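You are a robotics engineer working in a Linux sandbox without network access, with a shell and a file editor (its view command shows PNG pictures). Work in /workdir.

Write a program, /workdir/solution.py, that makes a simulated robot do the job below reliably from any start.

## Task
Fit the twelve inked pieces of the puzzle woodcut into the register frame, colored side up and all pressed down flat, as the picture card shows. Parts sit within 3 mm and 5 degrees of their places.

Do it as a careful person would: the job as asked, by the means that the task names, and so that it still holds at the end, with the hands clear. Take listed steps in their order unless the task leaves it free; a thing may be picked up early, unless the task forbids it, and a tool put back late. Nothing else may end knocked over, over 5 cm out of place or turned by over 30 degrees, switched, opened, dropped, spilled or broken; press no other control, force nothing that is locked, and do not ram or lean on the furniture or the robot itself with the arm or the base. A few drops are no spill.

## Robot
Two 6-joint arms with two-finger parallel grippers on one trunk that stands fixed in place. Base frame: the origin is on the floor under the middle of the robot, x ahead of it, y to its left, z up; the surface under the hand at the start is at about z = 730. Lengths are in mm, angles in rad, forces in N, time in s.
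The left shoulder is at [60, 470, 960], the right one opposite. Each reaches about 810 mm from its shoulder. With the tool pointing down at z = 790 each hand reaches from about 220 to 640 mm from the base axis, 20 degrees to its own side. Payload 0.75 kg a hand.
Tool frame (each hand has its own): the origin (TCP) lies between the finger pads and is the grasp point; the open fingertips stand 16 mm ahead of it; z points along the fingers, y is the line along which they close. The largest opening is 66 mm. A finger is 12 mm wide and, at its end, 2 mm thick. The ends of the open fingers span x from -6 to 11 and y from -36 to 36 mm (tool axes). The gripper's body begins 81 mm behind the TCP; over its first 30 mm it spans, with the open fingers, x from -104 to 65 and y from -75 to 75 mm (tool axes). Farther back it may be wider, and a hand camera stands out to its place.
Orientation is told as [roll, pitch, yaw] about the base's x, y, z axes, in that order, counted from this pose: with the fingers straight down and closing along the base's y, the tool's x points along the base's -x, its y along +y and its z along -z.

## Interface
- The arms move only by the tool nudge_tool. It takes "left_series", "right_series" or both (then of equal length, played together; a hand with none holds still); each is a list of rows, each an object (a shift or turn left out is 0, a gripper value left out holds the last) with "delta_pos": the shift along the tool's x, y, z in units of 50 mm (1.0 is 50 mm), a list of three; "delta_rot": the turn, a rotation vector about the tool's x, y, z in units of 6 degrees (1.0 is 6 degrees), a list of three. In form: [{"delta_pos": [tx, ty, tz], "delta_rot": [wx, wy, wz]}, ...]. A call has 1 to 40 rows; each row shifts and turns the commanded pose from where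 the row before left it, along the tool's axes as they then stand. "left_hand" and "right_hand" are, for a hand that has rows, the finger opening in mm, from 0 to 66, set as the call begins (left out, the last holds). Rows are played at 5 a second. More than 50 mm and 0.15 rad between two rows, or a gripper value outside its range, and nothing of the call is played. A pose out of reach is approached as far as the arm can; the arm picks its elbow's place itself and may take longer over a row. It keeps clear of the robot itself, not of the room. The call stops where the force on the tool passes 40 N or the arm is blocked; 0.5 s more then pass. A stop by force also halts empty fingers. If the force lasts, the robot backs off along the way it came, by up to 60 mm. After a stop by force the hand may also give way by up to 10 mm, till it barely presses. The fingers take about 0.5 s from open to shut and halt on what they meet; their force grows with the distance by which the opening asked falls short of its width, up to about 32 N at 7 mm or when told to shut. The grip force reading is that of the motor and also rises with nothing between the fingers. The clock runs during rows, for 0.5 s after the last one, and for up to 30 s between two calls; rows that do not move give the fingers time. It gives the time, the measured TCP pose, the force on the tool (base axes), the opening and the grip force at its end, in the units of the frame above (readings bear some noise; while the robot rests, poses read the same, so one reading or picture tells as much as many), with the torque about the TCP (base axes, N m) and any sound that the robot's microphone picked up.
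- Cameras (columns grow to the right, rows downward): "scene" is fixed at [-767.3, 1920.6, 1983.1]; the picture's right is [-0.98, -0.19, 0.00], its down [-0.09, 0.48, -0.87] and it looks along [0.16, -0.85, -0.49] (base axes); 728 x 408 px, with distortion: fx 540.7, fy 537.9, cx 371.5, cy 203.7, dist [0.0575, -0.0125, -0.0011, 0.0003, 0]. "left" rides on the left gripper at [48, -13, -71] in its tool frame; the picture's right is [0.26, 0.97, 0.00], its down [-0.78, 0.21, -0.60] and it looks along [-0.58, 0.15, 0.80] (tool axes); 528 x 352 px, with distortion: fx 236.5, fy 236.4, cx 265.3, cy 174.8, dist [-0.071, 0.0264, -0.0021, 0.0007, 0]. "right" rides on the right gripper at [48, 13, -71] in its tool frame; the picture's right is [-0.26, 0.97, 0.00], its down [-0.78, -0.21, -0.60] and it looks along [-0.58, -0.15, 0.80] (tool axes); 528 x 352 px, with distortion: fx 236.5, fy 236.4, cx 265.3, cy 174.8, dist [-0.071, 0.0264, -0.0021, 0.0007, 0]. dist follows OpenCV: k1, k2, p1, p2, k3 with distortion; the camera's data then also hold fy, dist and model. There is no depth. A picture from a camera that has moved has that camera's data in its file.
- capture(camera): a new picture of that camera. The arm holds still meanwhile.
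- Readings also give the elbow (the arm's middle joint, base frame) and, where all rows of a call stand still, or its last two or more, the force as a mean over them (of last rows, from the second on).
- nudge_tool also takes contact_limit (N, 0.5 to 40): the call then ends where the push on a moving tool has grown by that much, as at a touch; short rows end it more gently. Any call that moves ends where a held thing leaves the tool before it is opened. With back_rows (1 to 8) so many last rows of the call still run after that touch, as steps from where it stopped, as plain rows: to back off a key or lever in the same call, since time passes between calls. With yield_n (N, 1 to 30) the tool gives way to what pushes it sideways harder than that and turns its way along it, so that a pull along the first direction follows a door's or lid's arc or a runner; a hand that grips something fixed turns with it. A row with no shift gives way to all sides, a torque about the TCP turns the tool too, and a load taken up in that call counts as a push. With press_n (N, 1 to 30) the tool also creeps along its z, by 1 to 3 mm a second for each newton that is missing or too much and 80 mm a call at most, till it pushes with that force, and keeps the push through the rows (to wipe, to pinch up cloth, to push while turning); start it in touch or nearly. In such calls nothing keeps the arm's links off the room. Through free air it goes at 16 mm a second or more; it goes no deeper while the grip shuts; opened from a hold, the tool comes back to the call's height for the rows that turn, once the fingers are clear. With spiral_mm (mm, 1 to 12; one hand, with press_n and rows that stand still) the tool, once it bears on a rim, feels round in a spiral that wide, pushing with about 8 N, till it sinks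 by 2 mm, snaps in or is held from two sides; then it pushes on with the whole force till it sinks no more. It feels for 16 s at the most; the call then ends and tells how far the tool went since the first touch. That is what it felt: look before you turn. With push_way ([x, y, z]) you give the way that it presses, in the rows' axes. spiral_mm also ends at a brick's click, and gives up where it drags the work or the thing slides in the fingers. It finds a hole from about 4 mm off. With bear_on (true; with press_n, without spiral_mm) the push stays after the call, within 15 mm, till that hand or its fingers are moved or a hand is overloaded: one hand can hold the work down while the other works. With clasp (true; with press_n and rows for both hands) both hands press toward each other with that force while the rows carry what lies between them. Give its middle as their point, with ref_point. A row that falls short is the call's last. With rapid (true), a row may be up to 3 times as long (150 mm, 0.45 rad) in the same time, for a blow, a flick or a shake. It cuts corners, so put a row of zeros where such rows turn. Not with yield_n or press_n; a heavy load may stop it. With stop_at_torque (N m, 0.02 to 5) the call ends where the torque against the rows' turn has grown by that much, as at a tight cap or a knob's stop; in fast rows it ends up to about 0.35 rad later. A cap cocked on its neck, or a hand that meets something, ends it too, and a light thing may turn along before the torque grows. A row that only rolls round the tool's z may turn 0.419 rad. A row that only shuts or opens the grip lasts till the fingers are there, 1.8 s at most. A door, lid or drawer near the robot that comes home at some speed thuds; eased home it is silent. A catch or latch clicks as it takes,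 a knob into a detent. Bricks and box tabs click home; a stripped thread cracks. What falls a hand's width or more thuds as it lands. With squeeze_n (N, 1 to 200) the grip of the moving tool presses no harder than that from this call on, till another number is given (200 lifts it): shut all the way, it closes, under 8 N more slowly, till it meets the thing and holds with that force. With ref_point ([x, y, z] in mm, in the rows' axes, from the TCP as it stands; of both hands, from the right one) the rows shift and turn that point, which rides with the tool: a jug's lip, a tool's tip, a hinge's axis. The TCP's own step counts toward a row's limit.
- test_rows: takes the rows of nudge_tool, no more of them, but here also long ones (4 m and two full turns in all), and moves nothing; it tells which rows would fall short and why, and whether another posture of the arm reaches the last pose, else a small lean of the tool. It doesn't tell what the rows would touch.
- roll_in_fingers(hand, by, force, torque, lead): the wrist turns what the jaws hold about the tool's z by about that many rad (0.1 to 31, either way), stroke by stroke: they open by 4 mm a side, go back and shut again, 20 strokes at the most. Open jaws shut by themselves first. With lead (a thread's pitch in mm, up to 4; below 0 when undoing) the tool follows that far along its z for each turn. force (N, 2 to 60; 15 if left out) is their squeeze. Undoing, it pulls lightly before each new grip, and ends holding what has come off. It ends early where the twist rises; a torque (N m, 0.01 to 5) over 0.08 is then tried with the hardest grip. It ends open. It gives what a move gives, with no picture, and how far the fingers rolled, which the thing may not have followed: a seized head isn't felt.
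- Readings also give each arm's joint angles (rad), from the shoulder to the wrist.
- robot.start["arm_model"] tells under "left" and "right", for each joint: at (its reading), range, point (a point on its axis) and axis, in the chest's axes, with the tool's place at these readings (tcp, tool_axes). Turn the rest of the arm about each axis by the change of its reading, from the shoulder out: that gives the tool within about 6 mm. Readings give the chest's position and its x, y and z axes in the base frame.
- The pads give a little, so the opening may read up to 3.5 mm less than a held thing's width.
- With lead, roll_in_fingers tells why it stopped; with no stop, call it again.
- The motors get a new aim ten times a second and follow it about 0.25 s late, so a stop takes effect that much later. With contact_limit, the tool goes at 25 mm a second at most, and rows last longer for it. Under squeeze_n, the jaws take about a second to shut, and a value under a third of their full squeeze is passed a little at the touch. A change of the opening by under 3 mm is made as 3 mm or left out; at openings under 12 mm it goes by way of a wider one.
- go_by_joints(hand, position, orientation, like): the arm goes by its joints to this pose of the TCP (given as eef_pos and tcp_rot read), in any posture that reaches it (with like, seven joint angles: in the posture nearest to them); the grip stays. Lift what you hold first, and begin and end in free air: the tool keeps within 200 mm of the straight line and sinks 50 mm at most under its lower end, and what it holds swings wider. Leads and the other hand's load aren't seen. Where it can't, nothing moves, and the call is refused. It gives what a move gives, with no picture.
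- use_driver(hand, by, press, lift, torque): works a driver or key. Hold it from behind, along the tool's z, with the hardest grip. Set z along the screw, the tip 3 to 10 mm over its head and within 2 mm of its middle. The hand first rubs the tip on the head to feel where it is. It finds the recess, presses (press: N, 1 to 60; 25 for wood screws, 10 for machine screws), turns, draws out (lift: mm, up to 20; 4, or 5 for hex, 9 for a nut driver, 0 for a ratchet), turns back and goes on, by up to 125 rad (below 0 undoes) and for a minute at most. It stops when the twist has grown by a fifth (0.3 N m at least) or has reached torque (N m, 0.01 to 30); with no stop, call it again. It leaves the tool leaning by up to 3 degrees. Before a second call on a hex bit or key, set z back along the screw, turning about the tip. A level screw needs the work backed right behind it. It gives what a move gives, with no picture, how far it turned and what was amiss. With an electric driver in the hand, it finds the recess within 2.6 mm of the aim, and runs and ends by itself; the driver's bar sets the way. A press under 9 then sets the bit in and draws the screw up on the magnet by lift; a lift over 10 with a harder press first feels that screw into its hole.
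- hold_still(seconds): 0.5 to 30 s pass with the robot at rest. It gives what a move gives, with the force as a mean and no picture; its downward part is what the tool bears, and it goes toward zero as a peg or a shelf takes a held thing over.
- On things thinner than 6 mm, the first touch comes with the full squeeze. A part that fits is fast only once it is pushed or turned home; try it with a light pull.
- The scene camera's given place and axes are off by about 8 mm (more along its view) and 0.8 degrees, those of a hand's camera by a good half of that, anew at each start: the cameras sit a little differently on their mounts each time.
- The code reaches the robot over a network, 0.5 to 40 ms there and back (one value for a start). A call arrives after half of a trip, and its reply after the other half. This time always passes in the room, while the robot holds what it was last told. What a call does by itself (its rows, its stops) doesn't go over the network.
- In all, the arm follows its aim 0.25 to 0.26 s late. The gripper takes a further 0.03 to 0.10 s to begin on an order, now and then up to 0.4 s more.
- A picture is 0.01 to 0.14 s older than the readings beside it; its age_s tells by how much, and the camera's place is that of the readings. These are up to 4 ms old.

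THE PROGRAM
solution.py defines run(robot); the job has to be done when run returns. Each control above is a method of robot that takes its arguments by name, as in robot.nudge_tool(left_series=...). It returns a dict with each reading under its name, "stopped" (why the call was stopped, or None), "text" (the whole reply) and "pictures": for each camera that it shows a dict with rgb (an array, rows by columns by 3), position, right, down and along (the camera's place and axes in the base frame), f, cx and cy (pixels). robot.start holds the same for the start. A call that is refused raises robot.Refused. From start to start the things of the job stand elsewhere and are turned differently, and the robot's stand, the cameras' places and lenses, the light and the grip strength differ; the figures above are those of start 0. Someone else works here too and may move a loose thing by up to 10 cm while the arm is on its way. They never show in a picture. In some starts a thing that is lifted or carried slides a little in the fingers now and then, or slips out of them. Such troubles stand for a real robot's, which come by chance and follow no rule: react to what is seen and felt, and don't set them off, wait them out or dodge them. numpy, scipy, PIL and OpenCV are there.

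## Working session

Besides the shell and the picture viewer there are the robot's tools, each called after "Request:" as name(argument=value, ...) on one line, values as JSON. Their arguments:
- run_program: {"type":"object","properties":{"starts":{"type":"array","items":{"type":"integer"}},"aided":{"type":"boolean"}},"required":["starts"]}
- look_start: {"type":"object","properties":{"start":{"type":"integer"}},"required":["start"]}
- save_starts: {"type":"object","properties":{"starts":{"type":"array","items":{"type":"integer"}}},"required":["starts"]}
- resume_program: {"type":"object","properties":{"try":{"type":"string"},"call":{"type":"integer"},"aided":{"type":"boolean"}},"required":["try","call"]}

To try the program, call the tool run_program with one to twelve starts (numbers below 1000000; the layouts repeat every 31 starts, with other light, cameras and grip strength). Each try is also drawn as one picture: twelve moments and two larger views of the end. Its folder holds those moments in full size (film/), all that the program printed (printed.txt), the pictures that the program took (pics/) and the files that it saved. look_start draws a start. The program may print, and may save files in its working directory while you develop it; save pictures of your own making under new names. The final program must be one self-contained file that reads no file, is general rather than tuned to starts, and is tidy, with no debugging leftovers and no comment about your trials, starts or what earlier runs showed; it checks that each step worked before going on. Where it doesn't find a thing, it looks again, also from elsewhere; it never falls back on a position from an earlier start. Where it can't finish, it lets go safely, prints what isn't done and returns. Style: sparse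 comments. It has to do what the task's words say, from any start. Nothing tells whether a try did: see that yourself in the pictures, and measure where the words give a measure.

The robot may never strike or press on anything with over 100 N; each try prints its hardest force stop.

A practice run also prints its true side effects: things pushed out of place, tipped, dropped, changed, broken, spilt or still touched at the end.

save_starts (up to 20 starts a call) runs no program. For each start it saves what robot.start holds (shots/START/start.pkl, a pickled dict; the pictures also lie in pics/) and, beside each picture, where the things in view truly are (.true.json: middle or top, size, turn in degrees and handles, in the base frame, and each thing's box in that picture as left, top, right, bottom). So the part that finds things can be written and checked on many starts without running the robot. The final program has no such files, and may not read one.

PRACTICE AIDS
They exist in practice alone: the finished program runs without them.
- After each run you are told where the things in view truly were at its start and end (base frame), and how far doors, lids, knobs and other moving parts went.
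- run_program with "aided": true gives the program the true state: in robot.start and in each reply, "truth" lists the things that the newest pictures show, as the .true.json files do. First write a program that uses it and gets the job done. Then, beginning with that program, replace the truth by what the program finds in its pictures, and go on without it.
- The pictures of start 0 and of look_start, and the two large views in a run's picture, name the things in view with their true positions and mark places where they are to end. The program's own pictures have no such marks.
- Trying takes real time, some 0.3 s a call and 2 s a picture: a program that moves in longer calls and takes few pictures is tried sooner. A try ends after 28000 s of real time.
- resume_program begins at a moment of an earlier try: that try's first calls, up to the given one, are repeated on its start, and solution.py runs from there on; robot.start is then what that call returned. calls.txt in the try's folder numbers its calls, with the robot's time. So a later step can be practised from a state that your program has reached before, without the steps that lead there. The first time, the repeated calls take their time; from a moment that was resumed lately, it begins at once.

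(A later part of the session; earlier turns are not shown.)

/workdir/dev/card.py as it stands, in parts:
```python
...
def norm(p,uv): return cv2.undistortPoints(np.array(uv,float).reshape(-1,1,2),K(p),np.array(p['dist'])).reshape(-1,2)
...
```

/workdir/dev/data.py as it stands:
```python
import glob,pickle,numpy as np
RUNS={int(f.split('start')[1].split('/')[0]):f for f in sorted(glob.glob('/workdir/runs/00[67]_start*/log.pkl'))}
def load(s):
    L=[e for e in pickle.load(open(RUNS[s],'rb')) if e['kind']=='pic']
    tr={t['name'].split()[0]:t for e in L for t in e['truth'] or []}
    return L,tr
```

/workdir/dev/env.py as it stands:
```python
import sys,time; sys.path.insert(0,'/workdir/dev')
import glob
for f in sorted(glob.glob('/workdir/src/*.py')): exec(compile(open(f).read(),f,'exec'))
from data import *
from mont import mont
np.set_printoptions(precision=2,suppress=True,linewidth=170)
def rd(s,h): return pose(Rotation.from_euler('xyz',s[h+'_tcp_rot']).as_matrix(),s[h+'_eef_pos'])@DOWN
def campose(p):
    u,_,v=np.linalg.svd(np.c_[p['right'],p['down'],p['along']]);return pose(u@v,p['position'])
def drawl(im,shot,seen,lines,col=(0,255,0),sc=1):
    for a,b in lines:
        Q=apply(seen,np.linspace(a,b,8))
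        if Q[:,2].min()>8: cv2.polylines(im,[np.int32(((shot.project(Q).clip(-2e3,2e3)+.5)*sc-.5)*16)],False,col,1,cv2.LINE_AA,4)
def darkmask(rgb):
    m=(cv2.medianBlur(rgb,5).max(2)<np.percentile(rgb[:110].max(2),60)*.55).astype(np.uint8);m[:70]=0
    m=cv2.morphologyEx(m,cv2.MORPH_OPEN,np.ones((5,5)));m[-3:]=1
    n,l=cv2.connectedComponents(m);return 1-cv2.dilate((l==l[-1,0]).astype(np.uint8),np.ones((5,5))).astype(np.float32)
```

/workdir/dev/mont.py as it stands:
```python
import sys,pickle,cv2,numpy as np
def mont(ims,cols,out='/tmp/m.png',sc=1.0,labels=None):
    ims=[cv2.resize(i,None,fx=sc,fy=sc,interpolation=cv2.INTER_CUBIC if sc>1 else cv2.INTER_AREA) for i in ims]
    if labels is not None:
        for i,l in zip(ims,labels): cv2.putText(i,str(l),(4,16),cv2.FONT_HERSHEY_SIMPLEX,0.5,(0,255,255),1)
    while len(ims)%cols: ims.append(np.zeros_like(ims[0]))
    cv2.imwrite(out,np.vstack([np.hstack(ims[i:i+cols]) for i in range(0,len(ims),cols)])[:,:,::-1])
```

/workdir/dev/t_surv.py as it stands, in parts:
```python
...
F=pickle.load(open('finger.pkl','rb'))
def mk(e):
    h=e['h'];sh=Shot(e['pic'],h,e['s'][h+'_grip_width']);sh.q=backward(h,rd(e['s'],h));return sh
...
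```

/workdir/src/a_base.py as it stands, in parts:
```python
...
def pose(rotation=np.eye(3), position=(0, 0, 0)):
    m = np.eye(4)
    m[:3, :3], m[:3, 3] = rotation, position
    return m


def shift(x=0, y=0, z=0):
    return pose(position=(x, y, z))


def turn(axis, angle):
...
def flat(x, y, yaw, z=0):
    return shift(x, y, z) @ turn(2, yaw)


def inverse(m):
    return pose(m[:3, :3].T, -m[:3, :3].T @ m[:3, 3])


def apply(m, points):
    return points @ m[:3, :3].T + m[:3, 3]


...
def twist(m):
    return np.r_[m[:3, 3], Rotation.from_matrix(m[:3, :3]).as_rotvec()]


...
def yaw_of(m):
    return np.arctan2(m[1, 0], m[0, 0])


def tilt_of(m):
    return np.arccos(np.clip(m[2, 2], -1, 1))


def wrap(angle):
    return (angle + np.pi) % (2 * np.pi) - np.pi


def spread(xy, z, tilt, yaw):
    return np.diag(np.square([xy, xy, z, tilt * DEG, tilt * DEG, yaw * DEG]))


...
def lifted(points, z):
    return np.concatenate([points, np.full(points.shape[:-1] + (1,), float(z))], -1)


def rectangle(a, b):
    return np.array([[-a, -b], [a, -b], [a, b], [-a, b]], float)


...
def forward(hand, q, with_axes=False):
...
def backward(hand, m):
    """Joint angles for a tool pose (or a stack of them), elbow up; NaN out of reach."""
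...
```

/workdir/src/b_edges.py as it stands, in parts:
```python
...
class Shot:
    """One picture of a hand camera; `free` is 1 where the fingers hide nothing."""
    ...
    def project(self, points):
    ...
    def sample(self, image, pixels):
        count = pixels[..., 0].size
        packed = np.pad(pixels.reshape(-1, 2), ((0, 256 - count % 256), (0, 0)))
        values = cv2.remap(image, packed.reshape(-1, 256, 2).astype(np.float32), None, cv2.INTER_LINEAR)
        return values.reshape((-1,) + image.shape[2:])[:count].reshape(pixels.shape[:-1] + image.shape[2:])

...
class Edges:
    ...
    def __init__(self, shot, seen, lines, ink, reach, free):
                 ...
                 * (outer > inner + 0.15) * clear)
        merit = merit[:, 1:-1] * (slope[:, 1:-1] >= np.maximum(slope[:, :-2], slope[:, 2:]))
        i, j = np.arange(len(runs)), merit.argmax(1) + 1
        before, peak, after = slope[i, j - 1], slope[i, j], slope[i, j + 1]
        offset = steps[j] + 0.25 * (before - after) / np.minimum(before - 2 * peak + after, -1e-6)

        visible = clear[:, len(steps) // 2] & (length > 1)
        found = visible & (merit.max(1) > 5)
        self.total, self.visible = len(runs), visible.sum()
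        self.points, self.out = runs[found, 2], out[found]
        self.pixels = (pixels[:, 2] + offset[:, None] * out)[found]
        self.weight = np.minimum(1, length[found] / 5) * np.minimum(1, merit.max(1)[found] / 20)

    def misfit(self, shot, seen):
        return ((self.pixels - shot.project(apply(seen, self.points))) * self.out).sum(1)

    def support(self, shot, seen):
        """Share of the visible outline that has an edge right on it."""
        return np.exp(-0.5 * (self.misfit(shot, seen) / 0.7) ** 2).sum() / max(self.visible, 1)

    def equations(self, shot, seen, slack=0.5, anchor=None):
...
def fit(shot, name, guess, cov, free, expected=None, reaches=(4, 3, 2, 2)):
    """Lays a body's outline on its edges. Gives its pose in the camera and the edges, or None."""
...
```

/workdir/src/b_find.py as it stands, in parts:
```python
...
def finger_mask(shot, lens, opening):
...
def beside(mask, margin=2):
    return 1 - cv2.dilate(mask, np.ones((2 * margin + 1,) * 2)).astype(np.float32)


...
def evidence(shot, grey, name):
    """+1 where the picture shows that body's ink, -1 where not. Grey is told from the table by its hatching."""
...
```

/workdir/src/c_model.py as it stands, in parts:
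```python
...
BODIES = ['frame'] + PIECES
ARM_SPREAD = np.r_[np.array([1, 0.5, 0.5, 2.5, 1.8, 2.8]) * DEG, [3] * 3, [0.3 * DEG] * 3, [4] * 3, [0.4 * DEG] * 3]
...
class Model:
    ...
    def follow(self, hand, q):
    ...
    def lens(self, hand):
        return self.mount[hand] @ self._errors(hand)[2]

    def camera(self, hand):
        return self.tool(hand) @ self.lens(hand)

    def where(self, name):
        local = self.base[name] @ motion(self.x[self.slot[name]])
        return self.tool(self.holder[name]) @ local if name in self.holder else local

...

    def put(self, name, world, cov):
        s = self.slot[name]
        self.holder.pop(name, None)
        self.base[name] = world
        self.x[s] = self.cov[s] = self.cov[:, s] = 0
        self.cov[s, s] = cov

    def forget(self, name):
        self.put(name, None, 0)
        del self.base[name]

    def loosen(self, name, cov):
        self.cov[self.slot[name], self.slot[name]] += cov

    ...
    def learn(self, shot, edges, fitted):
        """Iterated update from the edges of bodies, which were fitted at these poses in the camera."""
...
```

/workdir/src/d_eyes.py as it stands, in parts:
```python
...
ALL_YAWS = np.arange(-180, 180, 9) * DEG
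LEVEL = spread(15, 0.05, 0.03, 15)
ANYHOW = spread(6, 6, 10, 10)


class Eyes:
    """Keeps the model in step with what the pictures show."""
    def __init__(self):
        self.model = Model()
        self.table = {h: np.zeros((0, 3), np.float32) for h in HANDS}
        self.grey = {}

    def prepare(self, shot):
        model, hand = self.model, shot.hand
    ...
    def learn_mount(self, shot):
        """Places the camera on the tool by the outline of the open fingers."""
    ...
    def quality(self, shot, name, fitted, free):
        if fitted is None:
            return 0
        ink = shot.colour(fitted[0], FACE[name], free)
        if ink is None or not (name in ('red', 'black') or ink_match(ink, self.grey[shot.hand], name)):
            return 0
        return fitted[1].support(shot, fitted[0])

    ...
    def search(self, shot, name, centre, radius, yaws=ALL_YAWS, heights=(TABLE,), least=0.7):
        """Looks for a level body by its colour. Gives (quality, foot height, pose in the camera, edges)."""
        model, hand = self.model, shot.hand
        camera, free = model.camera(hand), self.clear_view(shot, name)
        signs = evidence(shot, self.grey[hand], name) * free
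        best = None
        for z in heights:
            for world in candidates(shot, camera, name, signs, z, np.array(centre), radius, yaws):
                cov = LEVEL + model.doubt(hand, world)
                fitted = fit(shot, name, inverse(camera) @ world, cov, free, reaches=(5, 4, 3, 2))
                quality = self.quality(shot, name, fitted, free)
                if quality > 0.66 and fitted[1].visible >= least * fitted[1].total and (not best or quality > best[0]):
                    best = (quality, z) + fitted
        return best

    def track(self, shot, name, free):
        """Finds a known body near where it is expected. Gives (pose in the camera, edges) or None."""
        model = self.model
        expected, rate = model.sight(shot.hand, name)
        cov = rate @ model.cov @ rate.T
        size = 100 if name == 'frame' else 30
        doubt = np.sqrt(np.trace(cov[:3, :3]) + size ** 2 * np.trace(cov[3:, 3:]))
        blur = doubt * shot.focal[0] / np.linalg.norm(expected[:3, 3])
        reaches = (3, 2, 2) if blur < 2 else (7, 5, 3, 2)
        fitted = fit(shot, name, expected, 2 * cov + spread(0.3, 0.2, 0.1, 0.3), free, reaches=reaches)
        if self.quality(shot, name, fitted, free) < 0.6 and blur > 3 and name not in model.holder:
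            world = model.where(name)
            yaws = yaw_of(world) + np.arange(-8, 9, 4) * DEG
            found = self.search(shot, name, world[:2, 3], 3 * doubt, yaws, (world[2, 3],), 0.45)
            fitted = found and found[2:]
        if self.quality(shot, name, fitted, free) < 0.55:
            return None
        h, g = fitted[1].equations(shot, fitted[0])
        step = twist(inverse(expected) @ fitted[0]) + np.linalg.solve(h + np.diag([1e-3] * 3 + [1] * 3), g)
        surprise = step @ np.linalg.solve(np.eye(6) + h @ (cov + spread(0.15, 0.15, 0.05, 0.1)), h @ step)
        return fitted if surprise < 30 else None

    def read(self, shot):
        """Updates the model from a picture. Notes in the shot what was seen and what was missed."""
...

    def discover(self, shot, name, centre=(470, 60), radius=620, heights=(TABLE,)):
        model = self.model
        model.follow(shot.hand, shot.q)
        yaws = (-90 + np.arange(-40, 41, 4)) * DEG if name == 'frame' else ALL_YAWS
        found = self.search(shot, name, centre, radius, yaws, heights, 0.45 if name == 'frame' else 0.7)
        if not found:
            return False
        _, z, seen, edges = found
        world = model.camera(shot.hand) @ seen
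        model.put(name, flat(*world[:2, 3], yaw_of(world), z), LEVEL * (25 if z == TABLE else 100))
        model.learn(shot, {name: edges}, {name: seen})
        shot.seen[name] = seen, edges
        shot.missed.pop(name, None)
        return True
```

View /tmp/m.png

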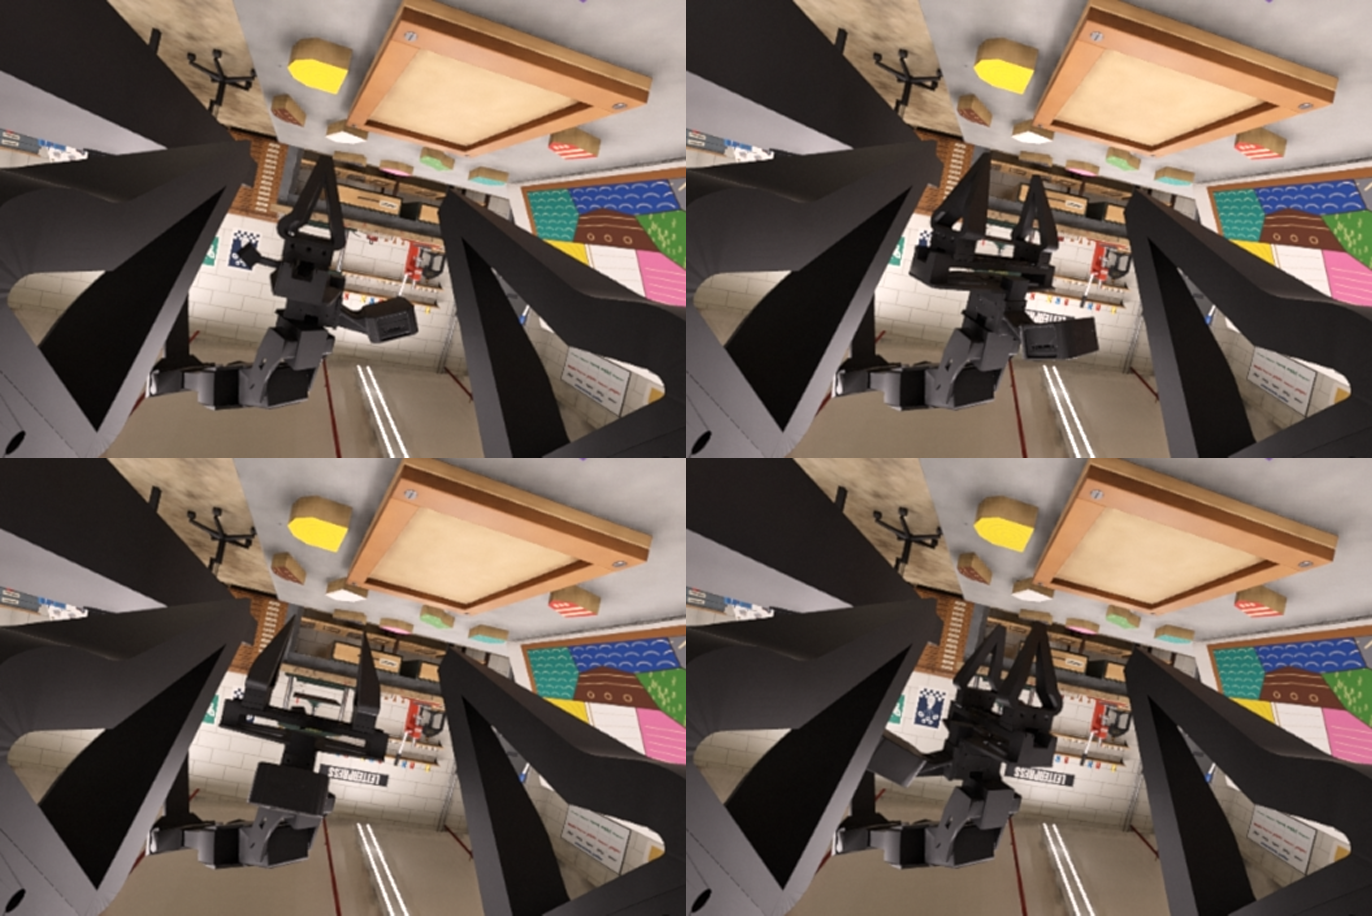

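```bash
cd /workdir/dev; export OMP_NUM_THREADS=1 OPENBLAS_NUM_THREADS=1; sed -n '/^def darkmask/,/^HUE/p' boot.py | head -4 >> env.py; python3 t_card.py
```

```text
[  1.74 141.01] 29.497224860698246 0.31313465066739354
1 10 [675. -66.] [244. -14.] -97 nearest pieces [ 61. 112.]
2 10 [687.  -7.] [254. -47.] -85 nearest pieces [61. 76.]
3 16 [682. -45.] [257. -35.] -96 nearest pieces [ 93. 116.]
4 10 [698. -94.] [226. -80.] -84 nearest pieces [60. 70.]
5 11 [704. -52.] [ 226. -143.] -73 nearest pieces [ 79. 109.]
6 8 [641.  23.] [166.  31.] -89 nearest pieces [31. 38.]
7 10 [654. 145.] [225. 105.] -93 nearest pieces [41. 44.]
8 10 [680.   0.] [201.  26.] -92 nearest pieces [27. 34.]
9 8 [668.   9.] [244.  77.] -94 nearest pieces [42. 54.]
11 20 [678. 124.] [251.  40.] -102 nearest pieces [41. 84.]
13 12 [722.  11.] [242.  28.] -87 nearest pieces [62. 68.]
15 9 [646. 134.] [215.  45.] -89 nearest pieces [67. 69.]
16 7 [ 681. -105.] [250. -43.] -91 nearest pieces [35. 97.]
18 10 [743.  66.] [216.  36.] -90 nearest pieces [21. 68.]
19 7 [667. -67.] [242.  -3.] -87 nearest pieces [33. 44.]
```

```bash
cd /workdir/dev; export OMP_NUM_THREADS=1 OPENBLAS_NUM_THREADS=1; cat > t_q.py <<'E'
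from t_surv import *
B=pickle.load(open('boot.pkl','rb'));R=[]
for st in sorted(RUNS)[int(sys.argv[1])::2]:
    L,tr=load(st);ey=Eyes();m=ey.model;shots=[mk(e) for e in L]
    for e in L[:2]: m.mount[e['h']]=inverse(rd(e['s'],e['h']))@campose(e['pic'])
    for h in HANDS: [ey.learn_mount(s) for s in shots[16:] if s.hand==h and s.opening>50]
    for i,sh in enumerate(shots[:16]):
        ey.prepare(sh)
        for n in PIECES:
            f=ey.search(sh,n,(470,60),620);true=inverse(B[st]['C'][i])@B[st]['W'][n]
            vis=(sh.sample(sh.free,sh.project(apply(true,lifted(rim(OUTLINE[n],4),18))))>.99).mean()
            if f:
                u=lambda M:sh.project(apply(M,lifted(OUTLINE[n],18)));err=np.abs(u(true)-u(f[2])).max()
                R.append((st,i,n,f[0],np.linalg.norm(f[2][:3,3]),err,f[3].visible/f[3].total,vis))
            elif vis>.95: R.append((st,i,n,0,np.linalg.norm(true[:3,3]),0,0,vis))
pickle.dump(R,open(f'/tmp/q{sys.argv[1]}.pkl','wb'))
E
python3 t_q.py 0 & python3 t_q.py 1; wait; cat > /tmp/a.py <<'E'
import pickle,numpy as np
R=sum([pickle.load(open(f'/tmp/q{i}.pkl','rb')) for i in(0,1)],[])
for n in sorted({r[2] for r in R}):
    s=f'{n:7}'
    for a,b in((0,360),(360,430),(430,520)):
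        X=[r for r in R if r[2]==n and a<=r[4]<b];t=[r[3] for r in X if r[3] and r[5]<4];f=[round(r[3],2) for r in X if r[3] and r[5]>=4];m=sum(r[3]==0 for r in X)
        s+=f' | ok {len(t)} q{np.percentile(t,[10,50]).round(2) if t else 0} miss {m} false {[float(x) for x in sorted(f)[-3:]]}'
    print(s)
E
python3 /tmp/a.py
```

```text
black   | ok 15 q[0.91 0.96] miss 1 false [] | ok 19 q[0.91 0.98] miss 5 false [] | ok 9 q[0.89 0.96] miss 2 false []
blue    | ok 17 q[0.72 0.76] miss 5 false [0.74] | ok 9 q[0.79 0.88] miss 5 false [0.67, 0.71] | ok 4 q[0.82 0.92] miss 6 false [0.66, 0.77, 0.83]
brown   | ok 17 q[0.78 0.87] miss 0 false [] | ok 17 q[0.79 0.87] miss 3 false [] | ok 11 q[0.73 0.84] miss 0 false [0.69]
green   | ok 26 q[0.76 0.87] miss 0 false [] | ok 17 q[0.84 0.9 ] miss 4 false [] | ok 3 q[0.78 0.89] miss 1 false []
grey    | ok 17 q[0.73 0.81] miss 3 false [] | ok 15 q[0.67 0.72] miss 8 false [] | ok 6 q[0.73 0.84] miss 4 false []
orange  | ok 19 q[0.92 0.96] miss 0 false [] | ok 23 q[0.92 0.96] miss 0 false [] | ok 13 q[0.8  0.91] miss 1 false []
pink    | ok 22 q[0.92 0.97] miss 0 false [] | ok 20 q[0.84 0.92] miss 0 false [] | ok 13 q[0.71 0.96] miss 0 false []
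purple  | ok 19 q[0.93 0.97] miss 0 false [] | ok 17 q[0.94 0.97] miss 0 false [] | ok 12 q[0.92 0.98] miss 1 false []
red     | ok 9 q[0.75 0.81] miss 0 false [] | ok 32 q[0.77 0.84] miss 2 false [] | ok 17 q[0.69 0.81] miss 8 false [0.68, 0.71, 0.83]
teal    | ok 8 q[0.85 0.89] miss 0 false [] | ok 31 q[0.83 0.91] miss 1 false [0.67, 0.73, 0.76] | ok 25 q[0.8  0.95] miss 1 false [0.7, 0.72, 0.89]
white   | ok 23 q[0.81 0.97] miss 0 false [] | ok 17 q[0.7  0.84] miss 2 false [0.84, 0.95] | ok 7 q[0.73 0.83] miss 1 false [0.68, 0.75]
yellow  | ok 21 q[0.97 0.99] miss 0 false [] | ok 19 q[0.93 0.98] miss 0 false [] | ok 12 q[0.91 0.97] miss 2 false []
```

```bash
cd /workdir/dev; export OMP_NUM_THREADS=1 OPENBLAS_NUM_THREADS=1; cat > t_edge.py <<'E'
from t_surv import *
B=pickle.load(open('boot.pkl','rb'));best={n:[] for n in PIECES};RES={n:[] for n in PIECES}
for st in sorted(RUNS):
    L,tr=load(st)
    for i,e in enumerate(L):
        sh=mk(e);sh.free=beside(finger_mask(sh,F['lens'][st,sh.hand],sh.opening))
        for n in PIECES:
            seen=inverse(B[st]['C'][i])@B[st]['W'][n];d=np.linalg.norm(seen[:3,3])
            if d>260 or sh.sample(sh.free,sh.project(apply(seen,FACE[n]))).mean()<.9: continue
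            f=fit(sh,n,seen,spread(1,1,.3,1),sh.free,reaches=(3,2,2))
            if not f: continue
            q=f[1].support(sh,f[0]);u=sh.project(apply(f[0],np.array([0,0,18.])));r=int(52*236/d)
            im=cv2.resize(e['pic']['rgb'],None,fx=3,fy=3,interpolation=cv2.INTER_CUBIC);mis=f[1].misfit(sh,f[0])
            for p,k in zip(f[1].pixels,mis): cv2.circle(im,tuple(int(x) for x in (p+.5)*3),2,(0,255,0) if abs(k)<.7 else (255,0,255),-1)
            best[n].append((d,q,cv2.resize(cv2.getRectSubPix(im,(6*r,6*r),tuple(u*3)),(330,330))));best[n]=sorted(best[n],key=lambda x:x[0])[:4]
            k=np.linalg.norm(f[1].points[:,None,:2]-OUTLINE[n],axis=2)+np.linalg.norm(f[1].points[:,None,:2]-np.roll(OUTLINE[n],-1,0),axis=2)-np.linalg.norm(OUTLINE[n]-np.roll(OUTLINE[n],-1,0),axis=1)
            RES[n].append((k.argmin(1),mis*d/236,q))
for n in PIECES:
    k=np.concatenate([r[0] for r in RES[n]]);m=np.concatenate([r[1] for r in RES[n]])
    print(f'{n:7}',len(RES[n]),np.percentile([r[2] for r in RES[n]],[0,10,50]),np.array([np.median(m[k==j]) for j in range(len(OUTLINE[n]))]))
N=['blue','red','grey','brown','white']
mont([best[n][j][2] for j in range(3) for n in N],5,labels=[f'{best[n][j][0]:.0f} {best[n][j][1]:.2f}' for j in range(3) for n in N])
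E
python3 t_edge.py
```

```text
grey    19 [0.62 0.68 0.85] [0.07 0.05 0.07 0.07 0.06]
blue    37 [0.73 0.76 0.83] [ 0.04  0.    0.07  0.06 -0.   -0.  ]
teal    25 [0.8  0.87 0.92] [0.06 0.02 0.02 0.03 0.03]
green   22 [0.84 0.85 0.89] [ 0.03  0.03  0.01  0.04 -0.    0.05  0.02  0.01]
brown   28 [0.76 0.91 0.97] [-0.01 -0.01 -0.03 -0.03 -0.03]
yellow  33 [0.89 0.92 0.97] [0.13 0.13 0.15 0.12 0.11 0.14 0.14]
white   30 [0.91 0.93 0.95] [0.15 0.2  0.12 0.17 0.18]
pink    40 [0.91 0.93 0.97] [0.13 0.1  0.12 0.13 0.11 0.12]
red     23 [0.73 0.78 0.81] [0.04 0.04 0.04 0.01 0.07]
black   26 [0.77 0.88 0.96] [-0.05 -0.07 -0.1  -0.08 -0.07 -0.07]
purple  29 [0.94 0.95 0.98] [-0.    0.01  0.07  0.06  0.05  0.01  0.04]
orange  32 [0.85 0.9  0.95] [0.1  0.12 0.16 0.17 0.13 0.11 0.14 0.13 0.14]
```

View /tmp/m.png

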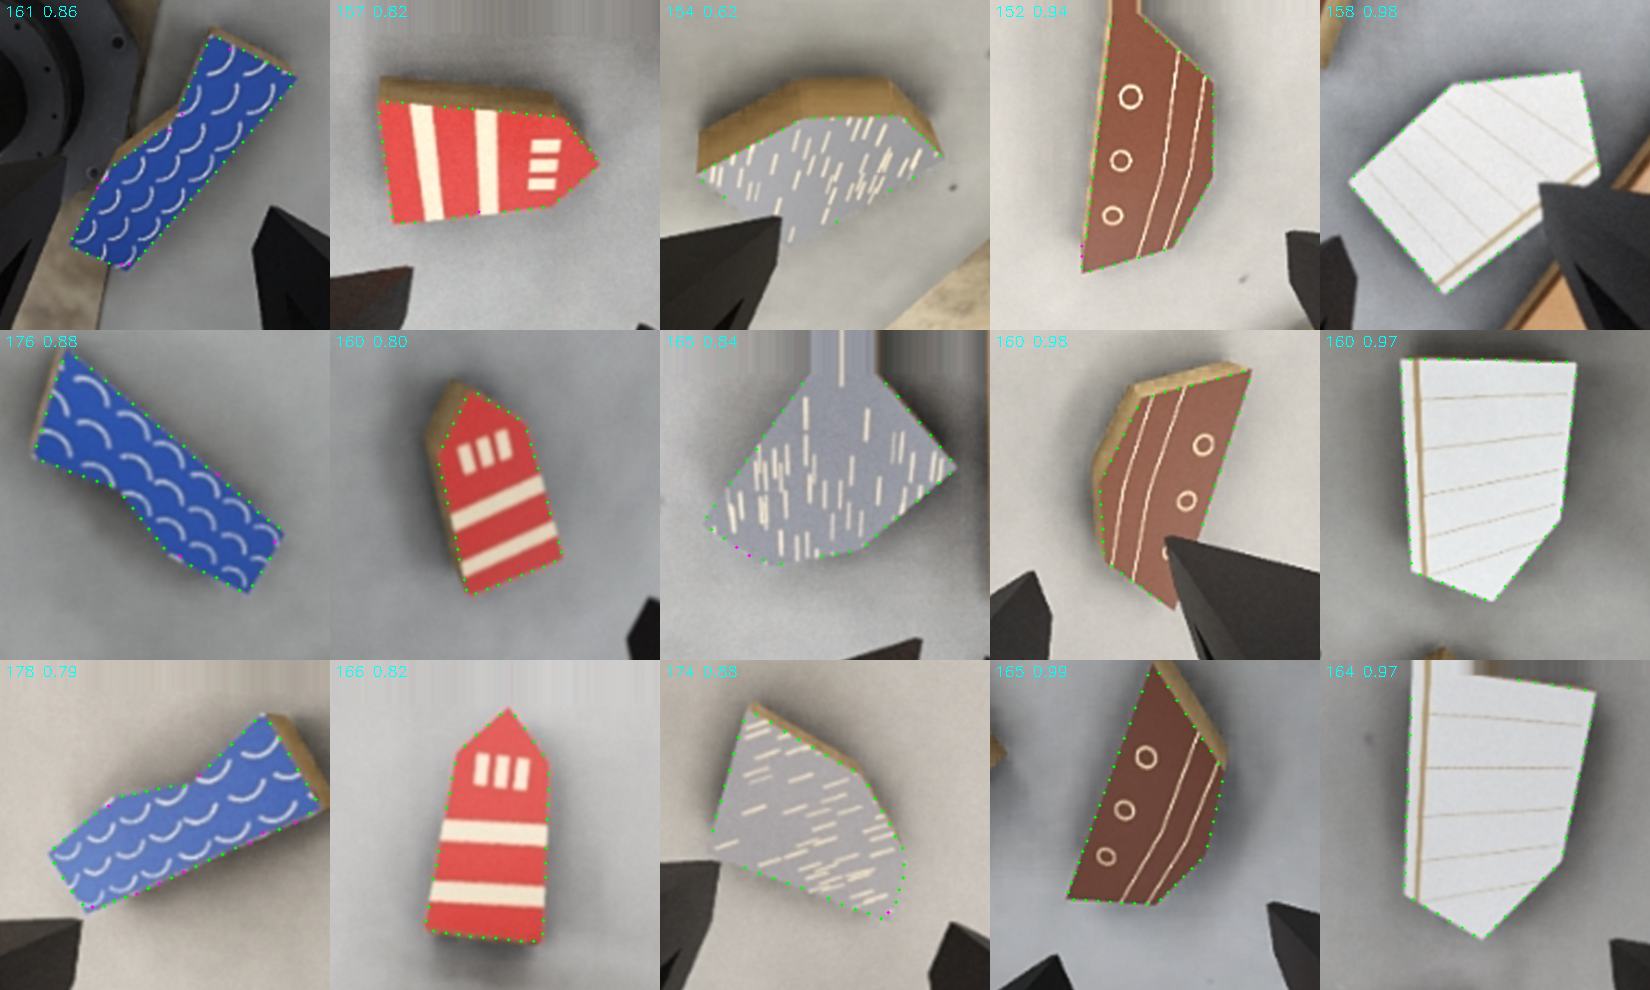

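```bash
cd /workdir; python3 - <<'E'
p='/workdir/src/d_eyes.py';s=open(p).read()
s=s.replace("""ANYHOW = spread(6, 6, 10, 10)
""","""# Share of an outline that is plain ink: carved lines and weak contrast break it.
PLAIN = {'grey': 0.84, 'blue': 0.85, 'red': 0.85, 'green': 0.92, 'teal': 0.95, 'brown': 0.95}
DISTINCT = ('frame', 'black', 'orange', 'pink', 'purple', 'yellow', 'green', 'brown')

# The card's face in its own axes (x right, y up the slope), and the scale and middle of its drawing.
CARD_SLOPE = turn(0, 60.5 * DEG)
CARD_FACE = rectangle(210, 152) + (0, 152)
CARD_SCALE, CARD_MIDDLE = 1.74, np.array([0, 141])
""")
s=s.replace("        self.grey = {}\n","        self.grey = {}\n        self.card = None\n")
s=s.replace("return fitted[1].support(shot, fitted[0])","return fitted[1].support(shot, fitted[0]) / PLAIN.get(name, 1)")
s=s.replace("""        signs = evidence(shot, self.grey[hand], name) * free
""","""        signs = evidence(shot, self.grey[hand], name) * free
        if self.card is not None:
            face = apply(inverse(camera) @ self.card @ CARD_SLOPE, lifted(rim(CARD_FACE, 20), 0))
            face = shot.project(face[face[:, 2] > 40])
            if len(face) > 2:
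                cv2.fillConvexPoly(signs, cv2.convexHull(np.int32(face)), -1.0)
""")
s=s.replace("if quality > 0.66 and","if quality > 0.7 and")
i=s.index('    def discover(')
s=s[:i]+'''    def discover(self, shots, name, centre=(470, 60), radius=620, heights=(TABLE,), farthest=520):
        """Searches pictures for a body and takes the pose on which they agree best."""
        model, found = self.model, []
        yaws = (-90 + np.arange(-40, 41, 4)) * DEG if name == 'frame' else ALL_YAWS
        for shot in shots:
            model.follow(shot.hand, shot.q)
            hit = self.search(shot, name, centre, radius, yaws, heights, 0.45 if name == 'frame' else 0.7)
            if hit and np.linalg.norm(hit[2][:3, 3]) < farthest:
                worth = (hit[0] - 0.65) / np.sum(hit[2][:3, 3] ** 2)
                found.append((worth, model.camera(shot.hand) @ hit[2], shot) + hit[1:])
        if not found:
            return False

        def backing(one):
            return one[0] + sum(o[0] for o in found if np.linalg.norm(o[1][:2, 3] - one[1][:2, 3]) < 20
                                and abs(wrap(yaw_of(o[1]) - yaw_of(one[1]))) < 0.25)

        _, world, shot, z, seen, edges = max(found, key=backing)
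        model.follow(shot.hand, shot.q)
        model.put(name, flat(*world[:2, 3], yaw_of(world), z), spread(60, 0.05 if z == TABLE else 0.4, 0.03, 60))
        model.learn(shot, {name: edges}, {name: seen})
        shot.seen[name] = seen, edges
        shot.missed.pop(name, None)
        return True

    def find_card(self, shots):
        """Places the picture card by the colours of its drawing."""
        model, views = self.model, []
        names = ('teal', 'blue', 'yellow', 'green', 'pink', 'purple', 'orange', 'brown')
        for shot in shots:
            model.follow(shot.hand, shot.q)
            views.append((shot, inverse(model.camera(shot.hand)),
                          [evidence(shot, self.grey[shot.hand], n) * shot.free for n in names]))
        spots = []
        for n in names:
            drawn = (HOME[n] + FACE[n][::len(FACE[n]) // 9, :2]) * CARD_SCALE + CARD_MIDDLE
            spots.append(apply(CARD_SLOPE, lifted(drawn, 0)))
        frame = model.where('frame')
        best = np.r_[frame[:2, 3] + (250, 0), -90 * DEG]
        for spans, steps in (((130, 240, 28), (13, 20, 7)), ((12, 16, 6), (4, 4, 2))):
            ranges = [np.arange(-a, a + 0.1, b) for a, b in zip(spans, steps)]
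            trials = best + np.stack(np.meshgrid(*ranges), -1).reshape(-1, 3) * (1, 1, DEG)
            poses = np.array([flat(*t, TABLE) for t in trials])
            score = np.zeros(len(trials))
            for i, points in enumerate(spots):
                world = points @ poses[:, :3, :3].transpose(0, 2, 1) + poses[:, None, :3, 3]
                for shot, back, signs in views:
                    score += np.maximum(shot.sample(signs[i], shot.project(apply(back, world))), -0.2).sum(1)
            best = trials[score.argmax()]
        self.card = flat(*best, TABLE) if score.max() > 25 else None

    def survey(self, shots):
        """Calibrates on the most distinct things, then looks for all that is still unknown."""
        model = self.model
        for shot in shots:
            self.prepare(shot)
        if self.card is None:
            for shot in shots:
                self.read(shot)
                for name in DISTINCT:
                    if name not in model.base:
                        self.discover([shot], name, farthest=430)
            model.reopen()
        for shot in shots:
            self.read(shot)
        if 'frame' not in model.base:
            self.discover(shots, 'frame')
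        if self.card is None and 'frame' in model.base:
            self.find_card(shots)
        for name in PIECES:
            if name in model.base and sum((name in s.seen) - (s.missed.get(name, 0) > 0.9) for s in shots) < 0:
                model.forget(name)
            if name not in model.base:
                self.discover(shots, name)
'''
open(p,'w').write(s)
p='/workdir/src/c_model.py';s=open(p).read()
s=s.replace('''    def put(self''','''    def reopen(self):
        """Widens the belief again, so that the same pictures can be read from a better guess."""
        for i in self.arm.values():
            self.cov[i:i + 12, i:i + 12] += np.diag(ARM_SPREAD[:12] ** 2) / 25
        for name in self.base:
            self.loosen(name, spread(2, 0, 0, 1))

    def put(self''')
open(p,'w').write(s)
E
cat > dev/t_surv.py <<'E'
from env import *
F=pickle.load(open('finger.pkl','rb'))
def mk(e):
    h=e['h'];sh=Shot(e['pic'],h,e['s'][h+'_grip_width']);sh.q=backward(h,rd(e['s'],h));return sh
def run(st,verbose=False):
    L,tr=load(st);ey=Eyes();m=ey.model;t0=time.time();shots=[mk(e) for e in L]
    for e in L[:2]: m.mount[e['h']]=inverse(rd(e['s'],e['h']))@campose(e['pic'])
    k=[sum(ey.learn_mount(s) for s in shots[16:] if s.hand==h and s.opening>50) for h in HANDS]
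    ey.survey(shots[:16]);t1=time.time()
    def errs():
        E={}
        for n in PIECES:
            if n in m.base: W=m.where(n);E[n]=np.r_[W[:2,3]-tr[n]['centre'][:2],wrap(yaw_of(W)-tr[n]['yaw']*DEG)/DEG]
        return E
    E=errs();A=np.array(list(E.values()));md=np.median(A,0)
    for sh in shots[16:]: ey.read(sh)
    miss=[(i,n,round(v,1)) for i,s in enumerate(shots) for n,v in s.missed.items() if v>.7]
    W=m.where('frame') if 'frame' in m.base else np.eye(4)
    print(st,k,'lost',[n for n in BODIES if n not in m.base],'bad',[(n,e.round()) for n,e in E.items() if np.abs(e-md).max()>7],'med',md.round(1),'card',ey.card is not None and np.r_[ey.card[:2,3],yaw_of(ey.card)/DEG].round(),'seen',sum(len(s.seen) for s in shots),'miss',len(miss),[f'{i}{n}' for i,n,v in miss][:6],round(t1-t0))
    return ey,shots,W
if __name__=='__main__':
    for st in [int(a) for a in sys.argv[1:]]: ey=run(st)[0];pickle.dump(ey,open(f'/tmp/ey{st}.pkl','wb'))
E
cd dev; export OMP_NUM_THREADS=1 OPENBLAS_NUM_THREADS=1; python3 t_surv.py 1 2 3 4 5 6 7 8 > /tmp/o1 & python3 t_surv.py 9 11 13 15 16 17 18 19 > /tmp/o2; wait; cat /tmp/o1 /tmp/o2
```

```text
Traceback (most recent call last):
  File "/workdir/dev/t_surv.py", line 22, in <module>
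    for st in [int(a) for a in sys.argv[1:]]: ey=run(st)[0];pickle.dump(ey,open(f'/tmp/ey{st}.pkl','wb'))
                                                 ~~~^^^^
  File "/workdir/dev/t_surv.py", line 9, in run
    ey.survey(shots[:16]);t1=time.time()
    ~~~~~~~~~^^^^^^^^^^^^
  File "/workdir/src/d_eyes.py", line 203, in survey
    if name in model.base and sum((name in s.seen) - (s.missed.get(name, 0) > 0.9) for s in shots) < 0:
                              ~~~^^^^^^^^^^^^^^^^^^^^^^^^^^^^^^^^^^^^^^^^^^^^^^^^^^^^^^^^^^^^^^^^^
  File "/workdir/src/d_eyes.py", line 203, in <genexpr>
    if name in model.base and sum((name in s.seen) - (s.missed.get(name, 0) > 0.9) for s in shots) < 0:
                                  ~~~~~~~~~~~~~~~~~^~~~~~~~~~~~~~~~~~~~~~~~~~~~~~~
TypeError: numpy boolean subtract, the `-` operator, is not supported, use the bitwise_xor, the `^` operator, or the logical_xor function instead.
Traceback (most recent call last):
  File "/workdir/dev/t_surv.py", line 22, in <module>
    for st in [int(a) for a in sys.argv[1:]]: ey=run(st)[0];pickle.dump(ey,open(f'/tmp/ey{st}.pkl','wb'))
                                                 ~~~^^^^
  File "/workdir/dev/t_surv.py", line 9, in run
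    ey.survey(shots[:16]);t1=time.time()
    ~~~~~~~~~^^^^^^^^^^^^
  File "/workdir/src/d_eyes.py", line 203, in survey
    if name in model.base and sum((name in s.seen) - (s.missed.get(name, 0) > 0.9) for s in shots) < 0:
                              ~~~^^^^^^^^^^^^^^^^^^^^^^^^^^^^^^^^^^^^^^^^^^^^^^^^^^^^^^^^^^^^^^^^^
  File "/workdir/src/d_eyes.py", line 203, in <genexpr>
    if name in model.base and sum((name in s.seen) - (s.missed.get(name, 0) > 0.9) for s in shots) < 0:
                                  ~~~~~~~~~~~~~~~~~^~~~~~~~~~~~~~~~~~~~~~~~~~~~~~~
TypeError: numpy boolean subtract, the `-` operator, is not supported, use the bitwise_xor, the `^` operator, or the logical_xor function instead.
```

```bash
cd /workdir; sed -i 's/sum((name in s.seen) - (s.missed.get(name, 0) > 0.9) for s in shots) < 0/sum(1 if name in s.seen else -int(s.missed.get(name, 0) > 0.9) for s in shots) < 0/' src/d_eyes.py; sed -i "s/ey=run(st)\[0\];pickle.dump(ey,open(f'\/tmp\/ey{st}.pkl','wb'))/ey=run(st)[0];pickle.dump(dict(W={n:ey.model.where(n) for n in ey.model.base},card=ey.card),open(f'\/workdir\/dev\/lay{st}.pkl','wb'))/" dev/t_surv.py; cd dev; export OMP_NUM_THREADS=1 OPENBLAS_NUM_THREADS=1; python3 t_surv.py 1 2 3 4 5 6 7 8 > /tmp/o1 & python3 t_surv.py 9 11 13 15 16 17 18 19 > /tmp/o2; wait; cat /tmp/o1 /tmp/o2 | sed 's/np.int64//g;s/array//g'
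```

```text
1 [4, 4] lost [] bad [('blue', ([-0.,  9.,  1.])), ('yellow', ([-1.,  8.,  1.])), ('red', ([-1.,  9.,  0.])), ('purple', ([-0.,  7.,  0.])), ('orange', ([-2.,  7.,  1.]))] med [ 1.  -5.8  0.1] card [681. -64. -98.] seen 94 miss 4 ['13purple', '15purple', '18grey', '31black'] 16
2 [4, 4] lost [] bad [] med [ 0.5 -1.9 -0.2] card [685. -10. -85.] seen 87 miss 0 [] 13
3 [4, 3] lost [] bad [] med [-5.7  0.2  0.1] card [675. -46. -94.] seen 97 miss 1 ['3brown'] 15
4 [3, 4] lost [] bad [] med [-10.4  -4.3  -0.4] card [ 689. -102.  -86.] seen 100 miss 0 [] 18
5 [4, 4] lost [] bad [] med [-1.8  1.1  0. ] card [701. -49. -74.] seen 97 miss 0 [] 20
6 [4, 4] lost ['grey'] bad [] med [-6.7  2.1  0.8] card [631.  24. -88.] seen 91 miss 0 [] 22
7 [4, 4] lost [] bad [] med [-1.3  0.5 -0.4] card [653. 141. -94.] seen 97 miss 0 [] 18
8 [4, 4] lost [] bad [] med [-0.4 -4.7 -0.3] card [676.  -7. -91.] seen 93 miss 0 [] 18
9 [2, 4] lost [] bad [('blue', ([ -7.,  -1., 180.]))] med [-7.1 -1.9  0.1] card [660.  10. -97.] seen 91 miss 3 ['4orange', '18blue', '30blue'] 16
11 [4, 4] lost [] bad [] med [-4.  -3.5 -0.3] card [ 676.  122. -104.] seen 116 miss 0 [] 14
13 [4, 4] lost [] bad [] med [ 0.4 -5.3 -0.5] card [722.   9. -90.] seen 103 miss 0 [] 14
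15 [4, 4] lost ['black'] bad [] med [ 0.4 -0.9 -0.4] card [646. 133. -90.] seen 94 miss 1 ['7brown'] 20
16 [4, 4] lost [] bad [] med [-0.8 -2.8 -0.8] card [ 680. -111.  -93.] seen 91 miss 1 ['17brown'] 17
17 [4, 2] lost [] bad [] med [-3.2 -3.4 -0.4] card [719. 243. -88.] seen 100 miss 0 [] 19
18 [4, 4] lost [] bad [] med [ 1.4 -3.4 -0.3] card [743.  60. -92.] seen 98 miss 0 [] 18
19 [4, 2] lost [] bad [] med [-5.  -4.7 -0.4] card [659. -72. -88.] seen 91 miss 1 ['23red'] 18
```

```bash
cd /workdir/dev; export OMP_NUM_THREADS=1 OPENBLAS_NUM_THREADS=1; cat > /tmp/a.py <<'E'
import sys; sys.path.insert(0,'/workdir/dev')
from t_surv import *
st=1;B=pickle.load(open('boot.pkl','rb'))
L,tr=load(st);ey=Eyes();m=ey.model;shots=[mk(e) for e in L]
for e in L[:2]: m.mount[e['h']]=inverse(rd(e['s'],e['h']))@campose(e['pic'])
for h in HANDS:
    for s in shots[16:]:
        if s.hand==h and s.opening>50: ey.learn_mount(s)
    print(twist(inverse(F['lens'][st,h])@m.lens(h))*[1,1,1,57,57,57])
for s in shots[:16]: ey.prepare(s)
ims=[]
for i,sh in enumerate(shots[:8]):
    ey.read(sh);a=list(sh.seen)
    for n in DISTINCT:
        if n not in m.base: ey.discover([sh],n,farthest=430)
    print(i,a,[n for n in sh.seen if n not in a],list(sh.missed),(twist(inverse(B[st]['C'][i])@m.camera(sh.hand))*[1,1,1,57,57,57]).round(1))
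    im=L[i]['pic']['rgb'].copy()
    for n,f in sh.seen.items(): drawl(im,sh,f[0],LINES[n])
    ims.append(im[:260])
mont(ims[:6],3)
E
python3 /tmp/a.py
```

```text
[ 0.02 -0.02 -0.14 -0.05 -0.   -0.  ]
[ 0.29  0.09 -0.16 -0.03 -0.12  0.15]
0 [] ['frame'] [] [-4.  -6.3 -1.5 -0.1 -0.4  1. ]
1 ['frame'] ['black', 'green'] [] [-2.3  3.  -1.4 -1.2 -1.2 -1.1]
2 ['frame'] ['orange', 'purple'] [] [ 3.6  1.2  0.6  0.2  0.4 -0.9]
3 ['black', 'green'] ['pink'] ['frame'] [-2.2  3.7 -0.5 -0.9 -0.7 -1.2]
4 ['frame', 'orange', 'purple'] ['yellow'] [] [ 4.4  1.2  0.3  0.   0.7 -0.6]
5 ['frame', 'pink'] ['brown'] [] [-2.6  3.7  0.8 -0.4 -0.4 -0.8]
6 ['frame', 'yellow'] [] [] [ 5.3  1.2  0.3 -0.1  0.6 -0.3]
7 ['brown'] [] [] [-3.4  2.7  1.8 -0.3 -0.1 -0.6]
```

View /tmp/m.png

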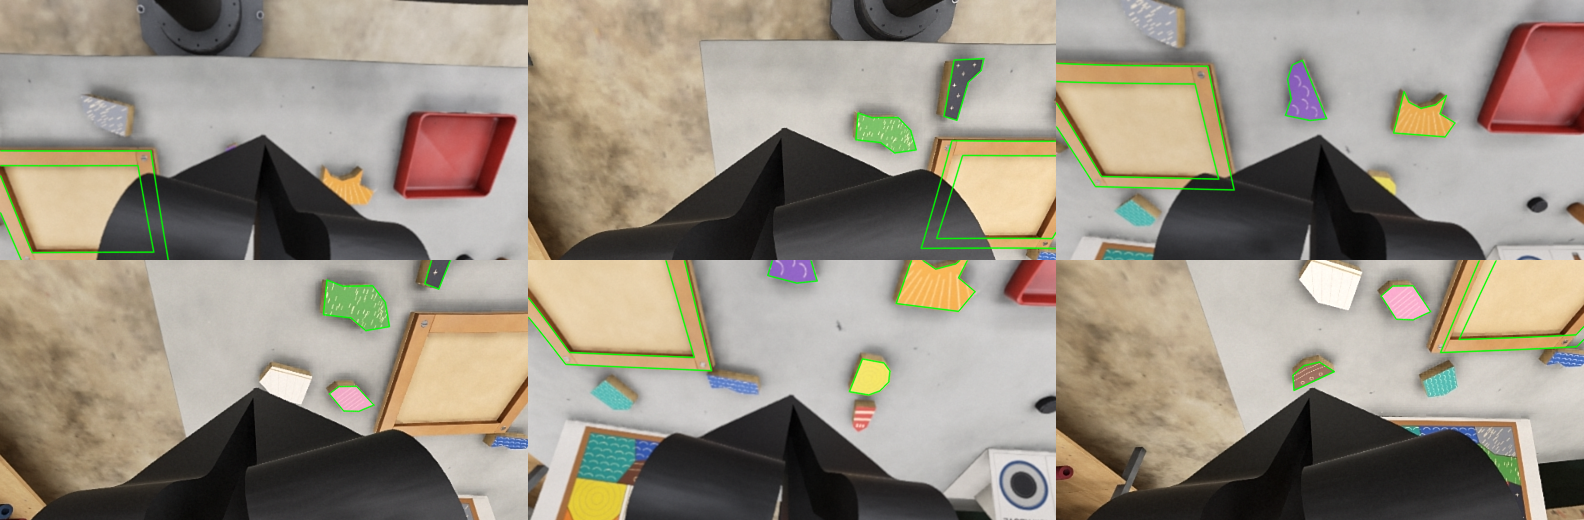

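```bash
cd /workdir; python3 - <<'E'
p='/workdir/src/b_edges.py';s=open(p).read()
s=s.replace("""        self.total, self.visible = len(runs), visible.sum()
""","""        self.total, self.visible, self.sides = len(runs), visible.sum(), out[visible]
""")
s=s.replace('''        """Share of the visible outline that has an edge right on it."""
        return np.exp(-0.5 * (self.misfit(shot, seen) / 0.7) ** 2).sum() / max(self.visible, 1)
''','''        """Share of the visible outline that has an edge right on it; less if one direction has few."""
        hits = np.exp(-0.5 * (self.misfit(shot, seen) / 0.7) ** 2)
        ways = np.array([np.cos(np.arange(8) * np.pi / 8), np.sin(np.arange(8) * np.pi / 8)])
        weakest = ((hits @ (self.out @ ways) ** 4 + 1) / (((self.sides @ ways) ** 4).sum(0) + 1.5)).min()
        return min(hits.sum() / max(self.visible, 1), weakest + 0.25)
''')
open(p,'w').write(s)
p='/workdir/src/d_eyes.py';s=open(p).read()
a=s.index("        reaches = (3, 2, 2) if blur");b=s.index("        if self.quality(shot, name, fitted, free) < 0.55")
s=s[:a]+'''        fitted = None
        if blur > 3.5 and name not in model.holder and tilt_of(model.where(name)) < 3 * DEG:
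            world = model.where(name)
            yaws = yaw_of(world) + np.arange(-8, 9, 4) * DEG
            found = self.search(shot, name, world[:2, 3], 3 * doubt, yaws, (world[2, 3],), 0.45)
            fitted = found and found[2:]
        if not fitted and (blur < 5 or name != 'frame'):
            reaches = (3, 2, 2) if blur < 2 else (7, 5, 3, 2)
            fitted = fit(shot, name, expected, 2 * cov + spread(0.3, 0.2, 0.1, 0.3), free, reaches=reaches)
'''+s[b:]
s=s.replace("        if self.quality(shot, name, fitted, free) < 0.55:","        if self.quality(shot, name, fitted, free) < (0.55 if blur < 2 else 0.68):")
open(p,'w').write(s)
E
cd dev; export OMP_NUM_THREADS=1 OPENBLAS_NUM_THREADS=1; python3 t_surv.py 1 2 3 4 5 6 7 8 > /tmp/o1 & python3 t_surv.py 9 11 13 15 16 17 18 19 > /tmp/o2; wait; cat /tmp/o1 /tmp/o2 | sed 's/np.int64//g;s/array//g;s/card \[[^]]*\]//'
cat > t_fric.py <<'E'
from env import *
X=[]
for st in sorted(RUNS):
    L=[e for e in pickle.load(open(RUNS[st],'rb')) if e['kind']=='move2']
    for h in HANDS:
        q=np.array([backward(h,rd(e['s'],h)) for e in L]);c=np.array([backward(h,e['cmd'][h]) for e in L])
        for i in range(1,len(L)): X.append((st,h,q[i],c[i],q[i]-q[i-1]))
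def lever(h,q):
    M,S=forward(h,q,True);w=M[:3,3]-199.8*M[:3,2];e=(pose(position=SHOULDER[h])@turn(2,q[0]*SIGNS[h][0])@turn(1,q[1])@shift(60,0,300))[:3,3]
    f=lambda p:(S[:3].T+np.cross(S[3:].T,p))[:,2]/1000
    return np.array([f(e),f(w),f(M[:3,3]-110*M[:3,2])])
for j in range(6):
    Y=[x for x in X if abs(x[4][j])>.02];A=np.array([np.r_[1,np.sign(x[4][j]),lever(x[1],x[2])[:,j]*[j==1,j in(1,2),j in (1,2,3,4)]] for x in Y]);y=np.array([(x[2]-x[3])[j]*1000 for x in Y])
    p=np.linalg.lstsq(A,y,rcond=None)[0];r=y-A@p;per=[]
    for st in sorted(RUNS):
        for h in HANDS:
            k=np.array([x[0]==st and x[1]==h for x in Y]);B=np.c_[np.ones(k.sum()),A[k,1]];pp=np.linalg.lstsq(B,r[k],rcond=None)[0];per.append(np.r_[pp[0],pp[1]+p[1],(r[k]-B@pp).std()])
    per=np.array(per);print(j+1,p,'rms',r.std().round(2),'per-arm offs sd',per[:,0].std().round(2),'half',np.percentile(per[:,1],[0,50,100]),'res',per[:,2].mean().round(2))
E
python3 t_fric.py
```

```text
1 [4, 3] lost [] bad [] med [0.  0.9 0.2]  seen 105 miss 1 ['31black'] 12
2 [4, 3] lost [] bad [] med [ 0.5 -1.8 -0.2]  seen 87 miss 0 [] 12
3 [4, 2] lost [] bad [] med [-5.8  0.8  0.1]  seen 96 miss 1 ['3brown'] 12
4 [3, 4] lost [] bad [] med [-10.7  -4.4  -0.3]  seen 100 miss 0 [] 13
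5 [4, 4] lost [] bad [] med [-1.9  1.   0. ]  seen 97 miss 0 [] 16
6 [4, 4] lost ['grey'] bad [] med [-6.9  1.8  0.7]  seen 93 miss 0 [] 14
7 [4, 4] lost [] bad [] med [-1.4  0.7 -0.4]  seen 97 miss 0 [] 14
8 [4, 4] lost [] bad [] med [-0.2 -5.  -0.3]  seen 94 miss 0 [] 16
9 [1, 3] lost [] bad [] med [-6.8 -1.9  0.1]  seen 93 miss 1 ['4orange'] 14
11 [4, 4] lost [] bad [] med [-4.  -3.6 -0.3]  seen 116 miss 0 [] 13
13 [4, 4] lost [] bad [] med [ 0.4 -5.3 -0.5]  seen 103 miss 0 [] 14
15 [4, 4] lost ['black'] bad [] med [ 0.4 -1.  -0.4]  seen 95 miss 0 [] 17
16 [4, 4] lost [] bad [] med [-1.4 -1.9 -0.8]  seen 92 miss 0 [] 14
17 [3, 1] lost [] bad [] med [-3.2 -3.2 -0.4]  seen 100 miss 0 [] 12
18 [4, 4] lost [] bad [] med [ 1.4 -3.4 -0.3]  seen 98 miss 0 [] 13
19 [0, 1] lost [] bad [] med [-6.3 -4.3 -0.1]  seen 89 miss 2 ['2frame', '10orange'] 14
1 [-0.16 -1.19  0.    0.    0.  ] rms 3.33 per-arm offs sd 1.22 half [-3.54 -1.23  1.29] res 2.8
2 [  3.98 -11.36 -24.62   6.17 -22.94] rms 4.32 per-arm offs sd 1.12 half [-13.87 -11.5   -8.18] res 3.85
3 [  1.98  -6.88   0.   -11.91 -12.03] rms 5.51 per-arm offs sd 1.59 half [-9.97 -7.12 -3.7 ] res 4.85
4 [   0.17   -2.23    0.      0.   -106.52] rms 3.99 per-arm offs sd 1.1 half [-3.83 -2.29  0.17] res 3.43
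5 [ -0.12  -3.86   0.     0.   -45.78] rms 4.79 per-arm offs sd 1.6 half [-6.23 -3.64 -0.26] res 4.27
6 [-0.33 -2.54  0.    0.    0.  ] rms 5.67 per-arm offs sd 1.92 half [-5.98 -2.75  0.6 ] res 4.82
```

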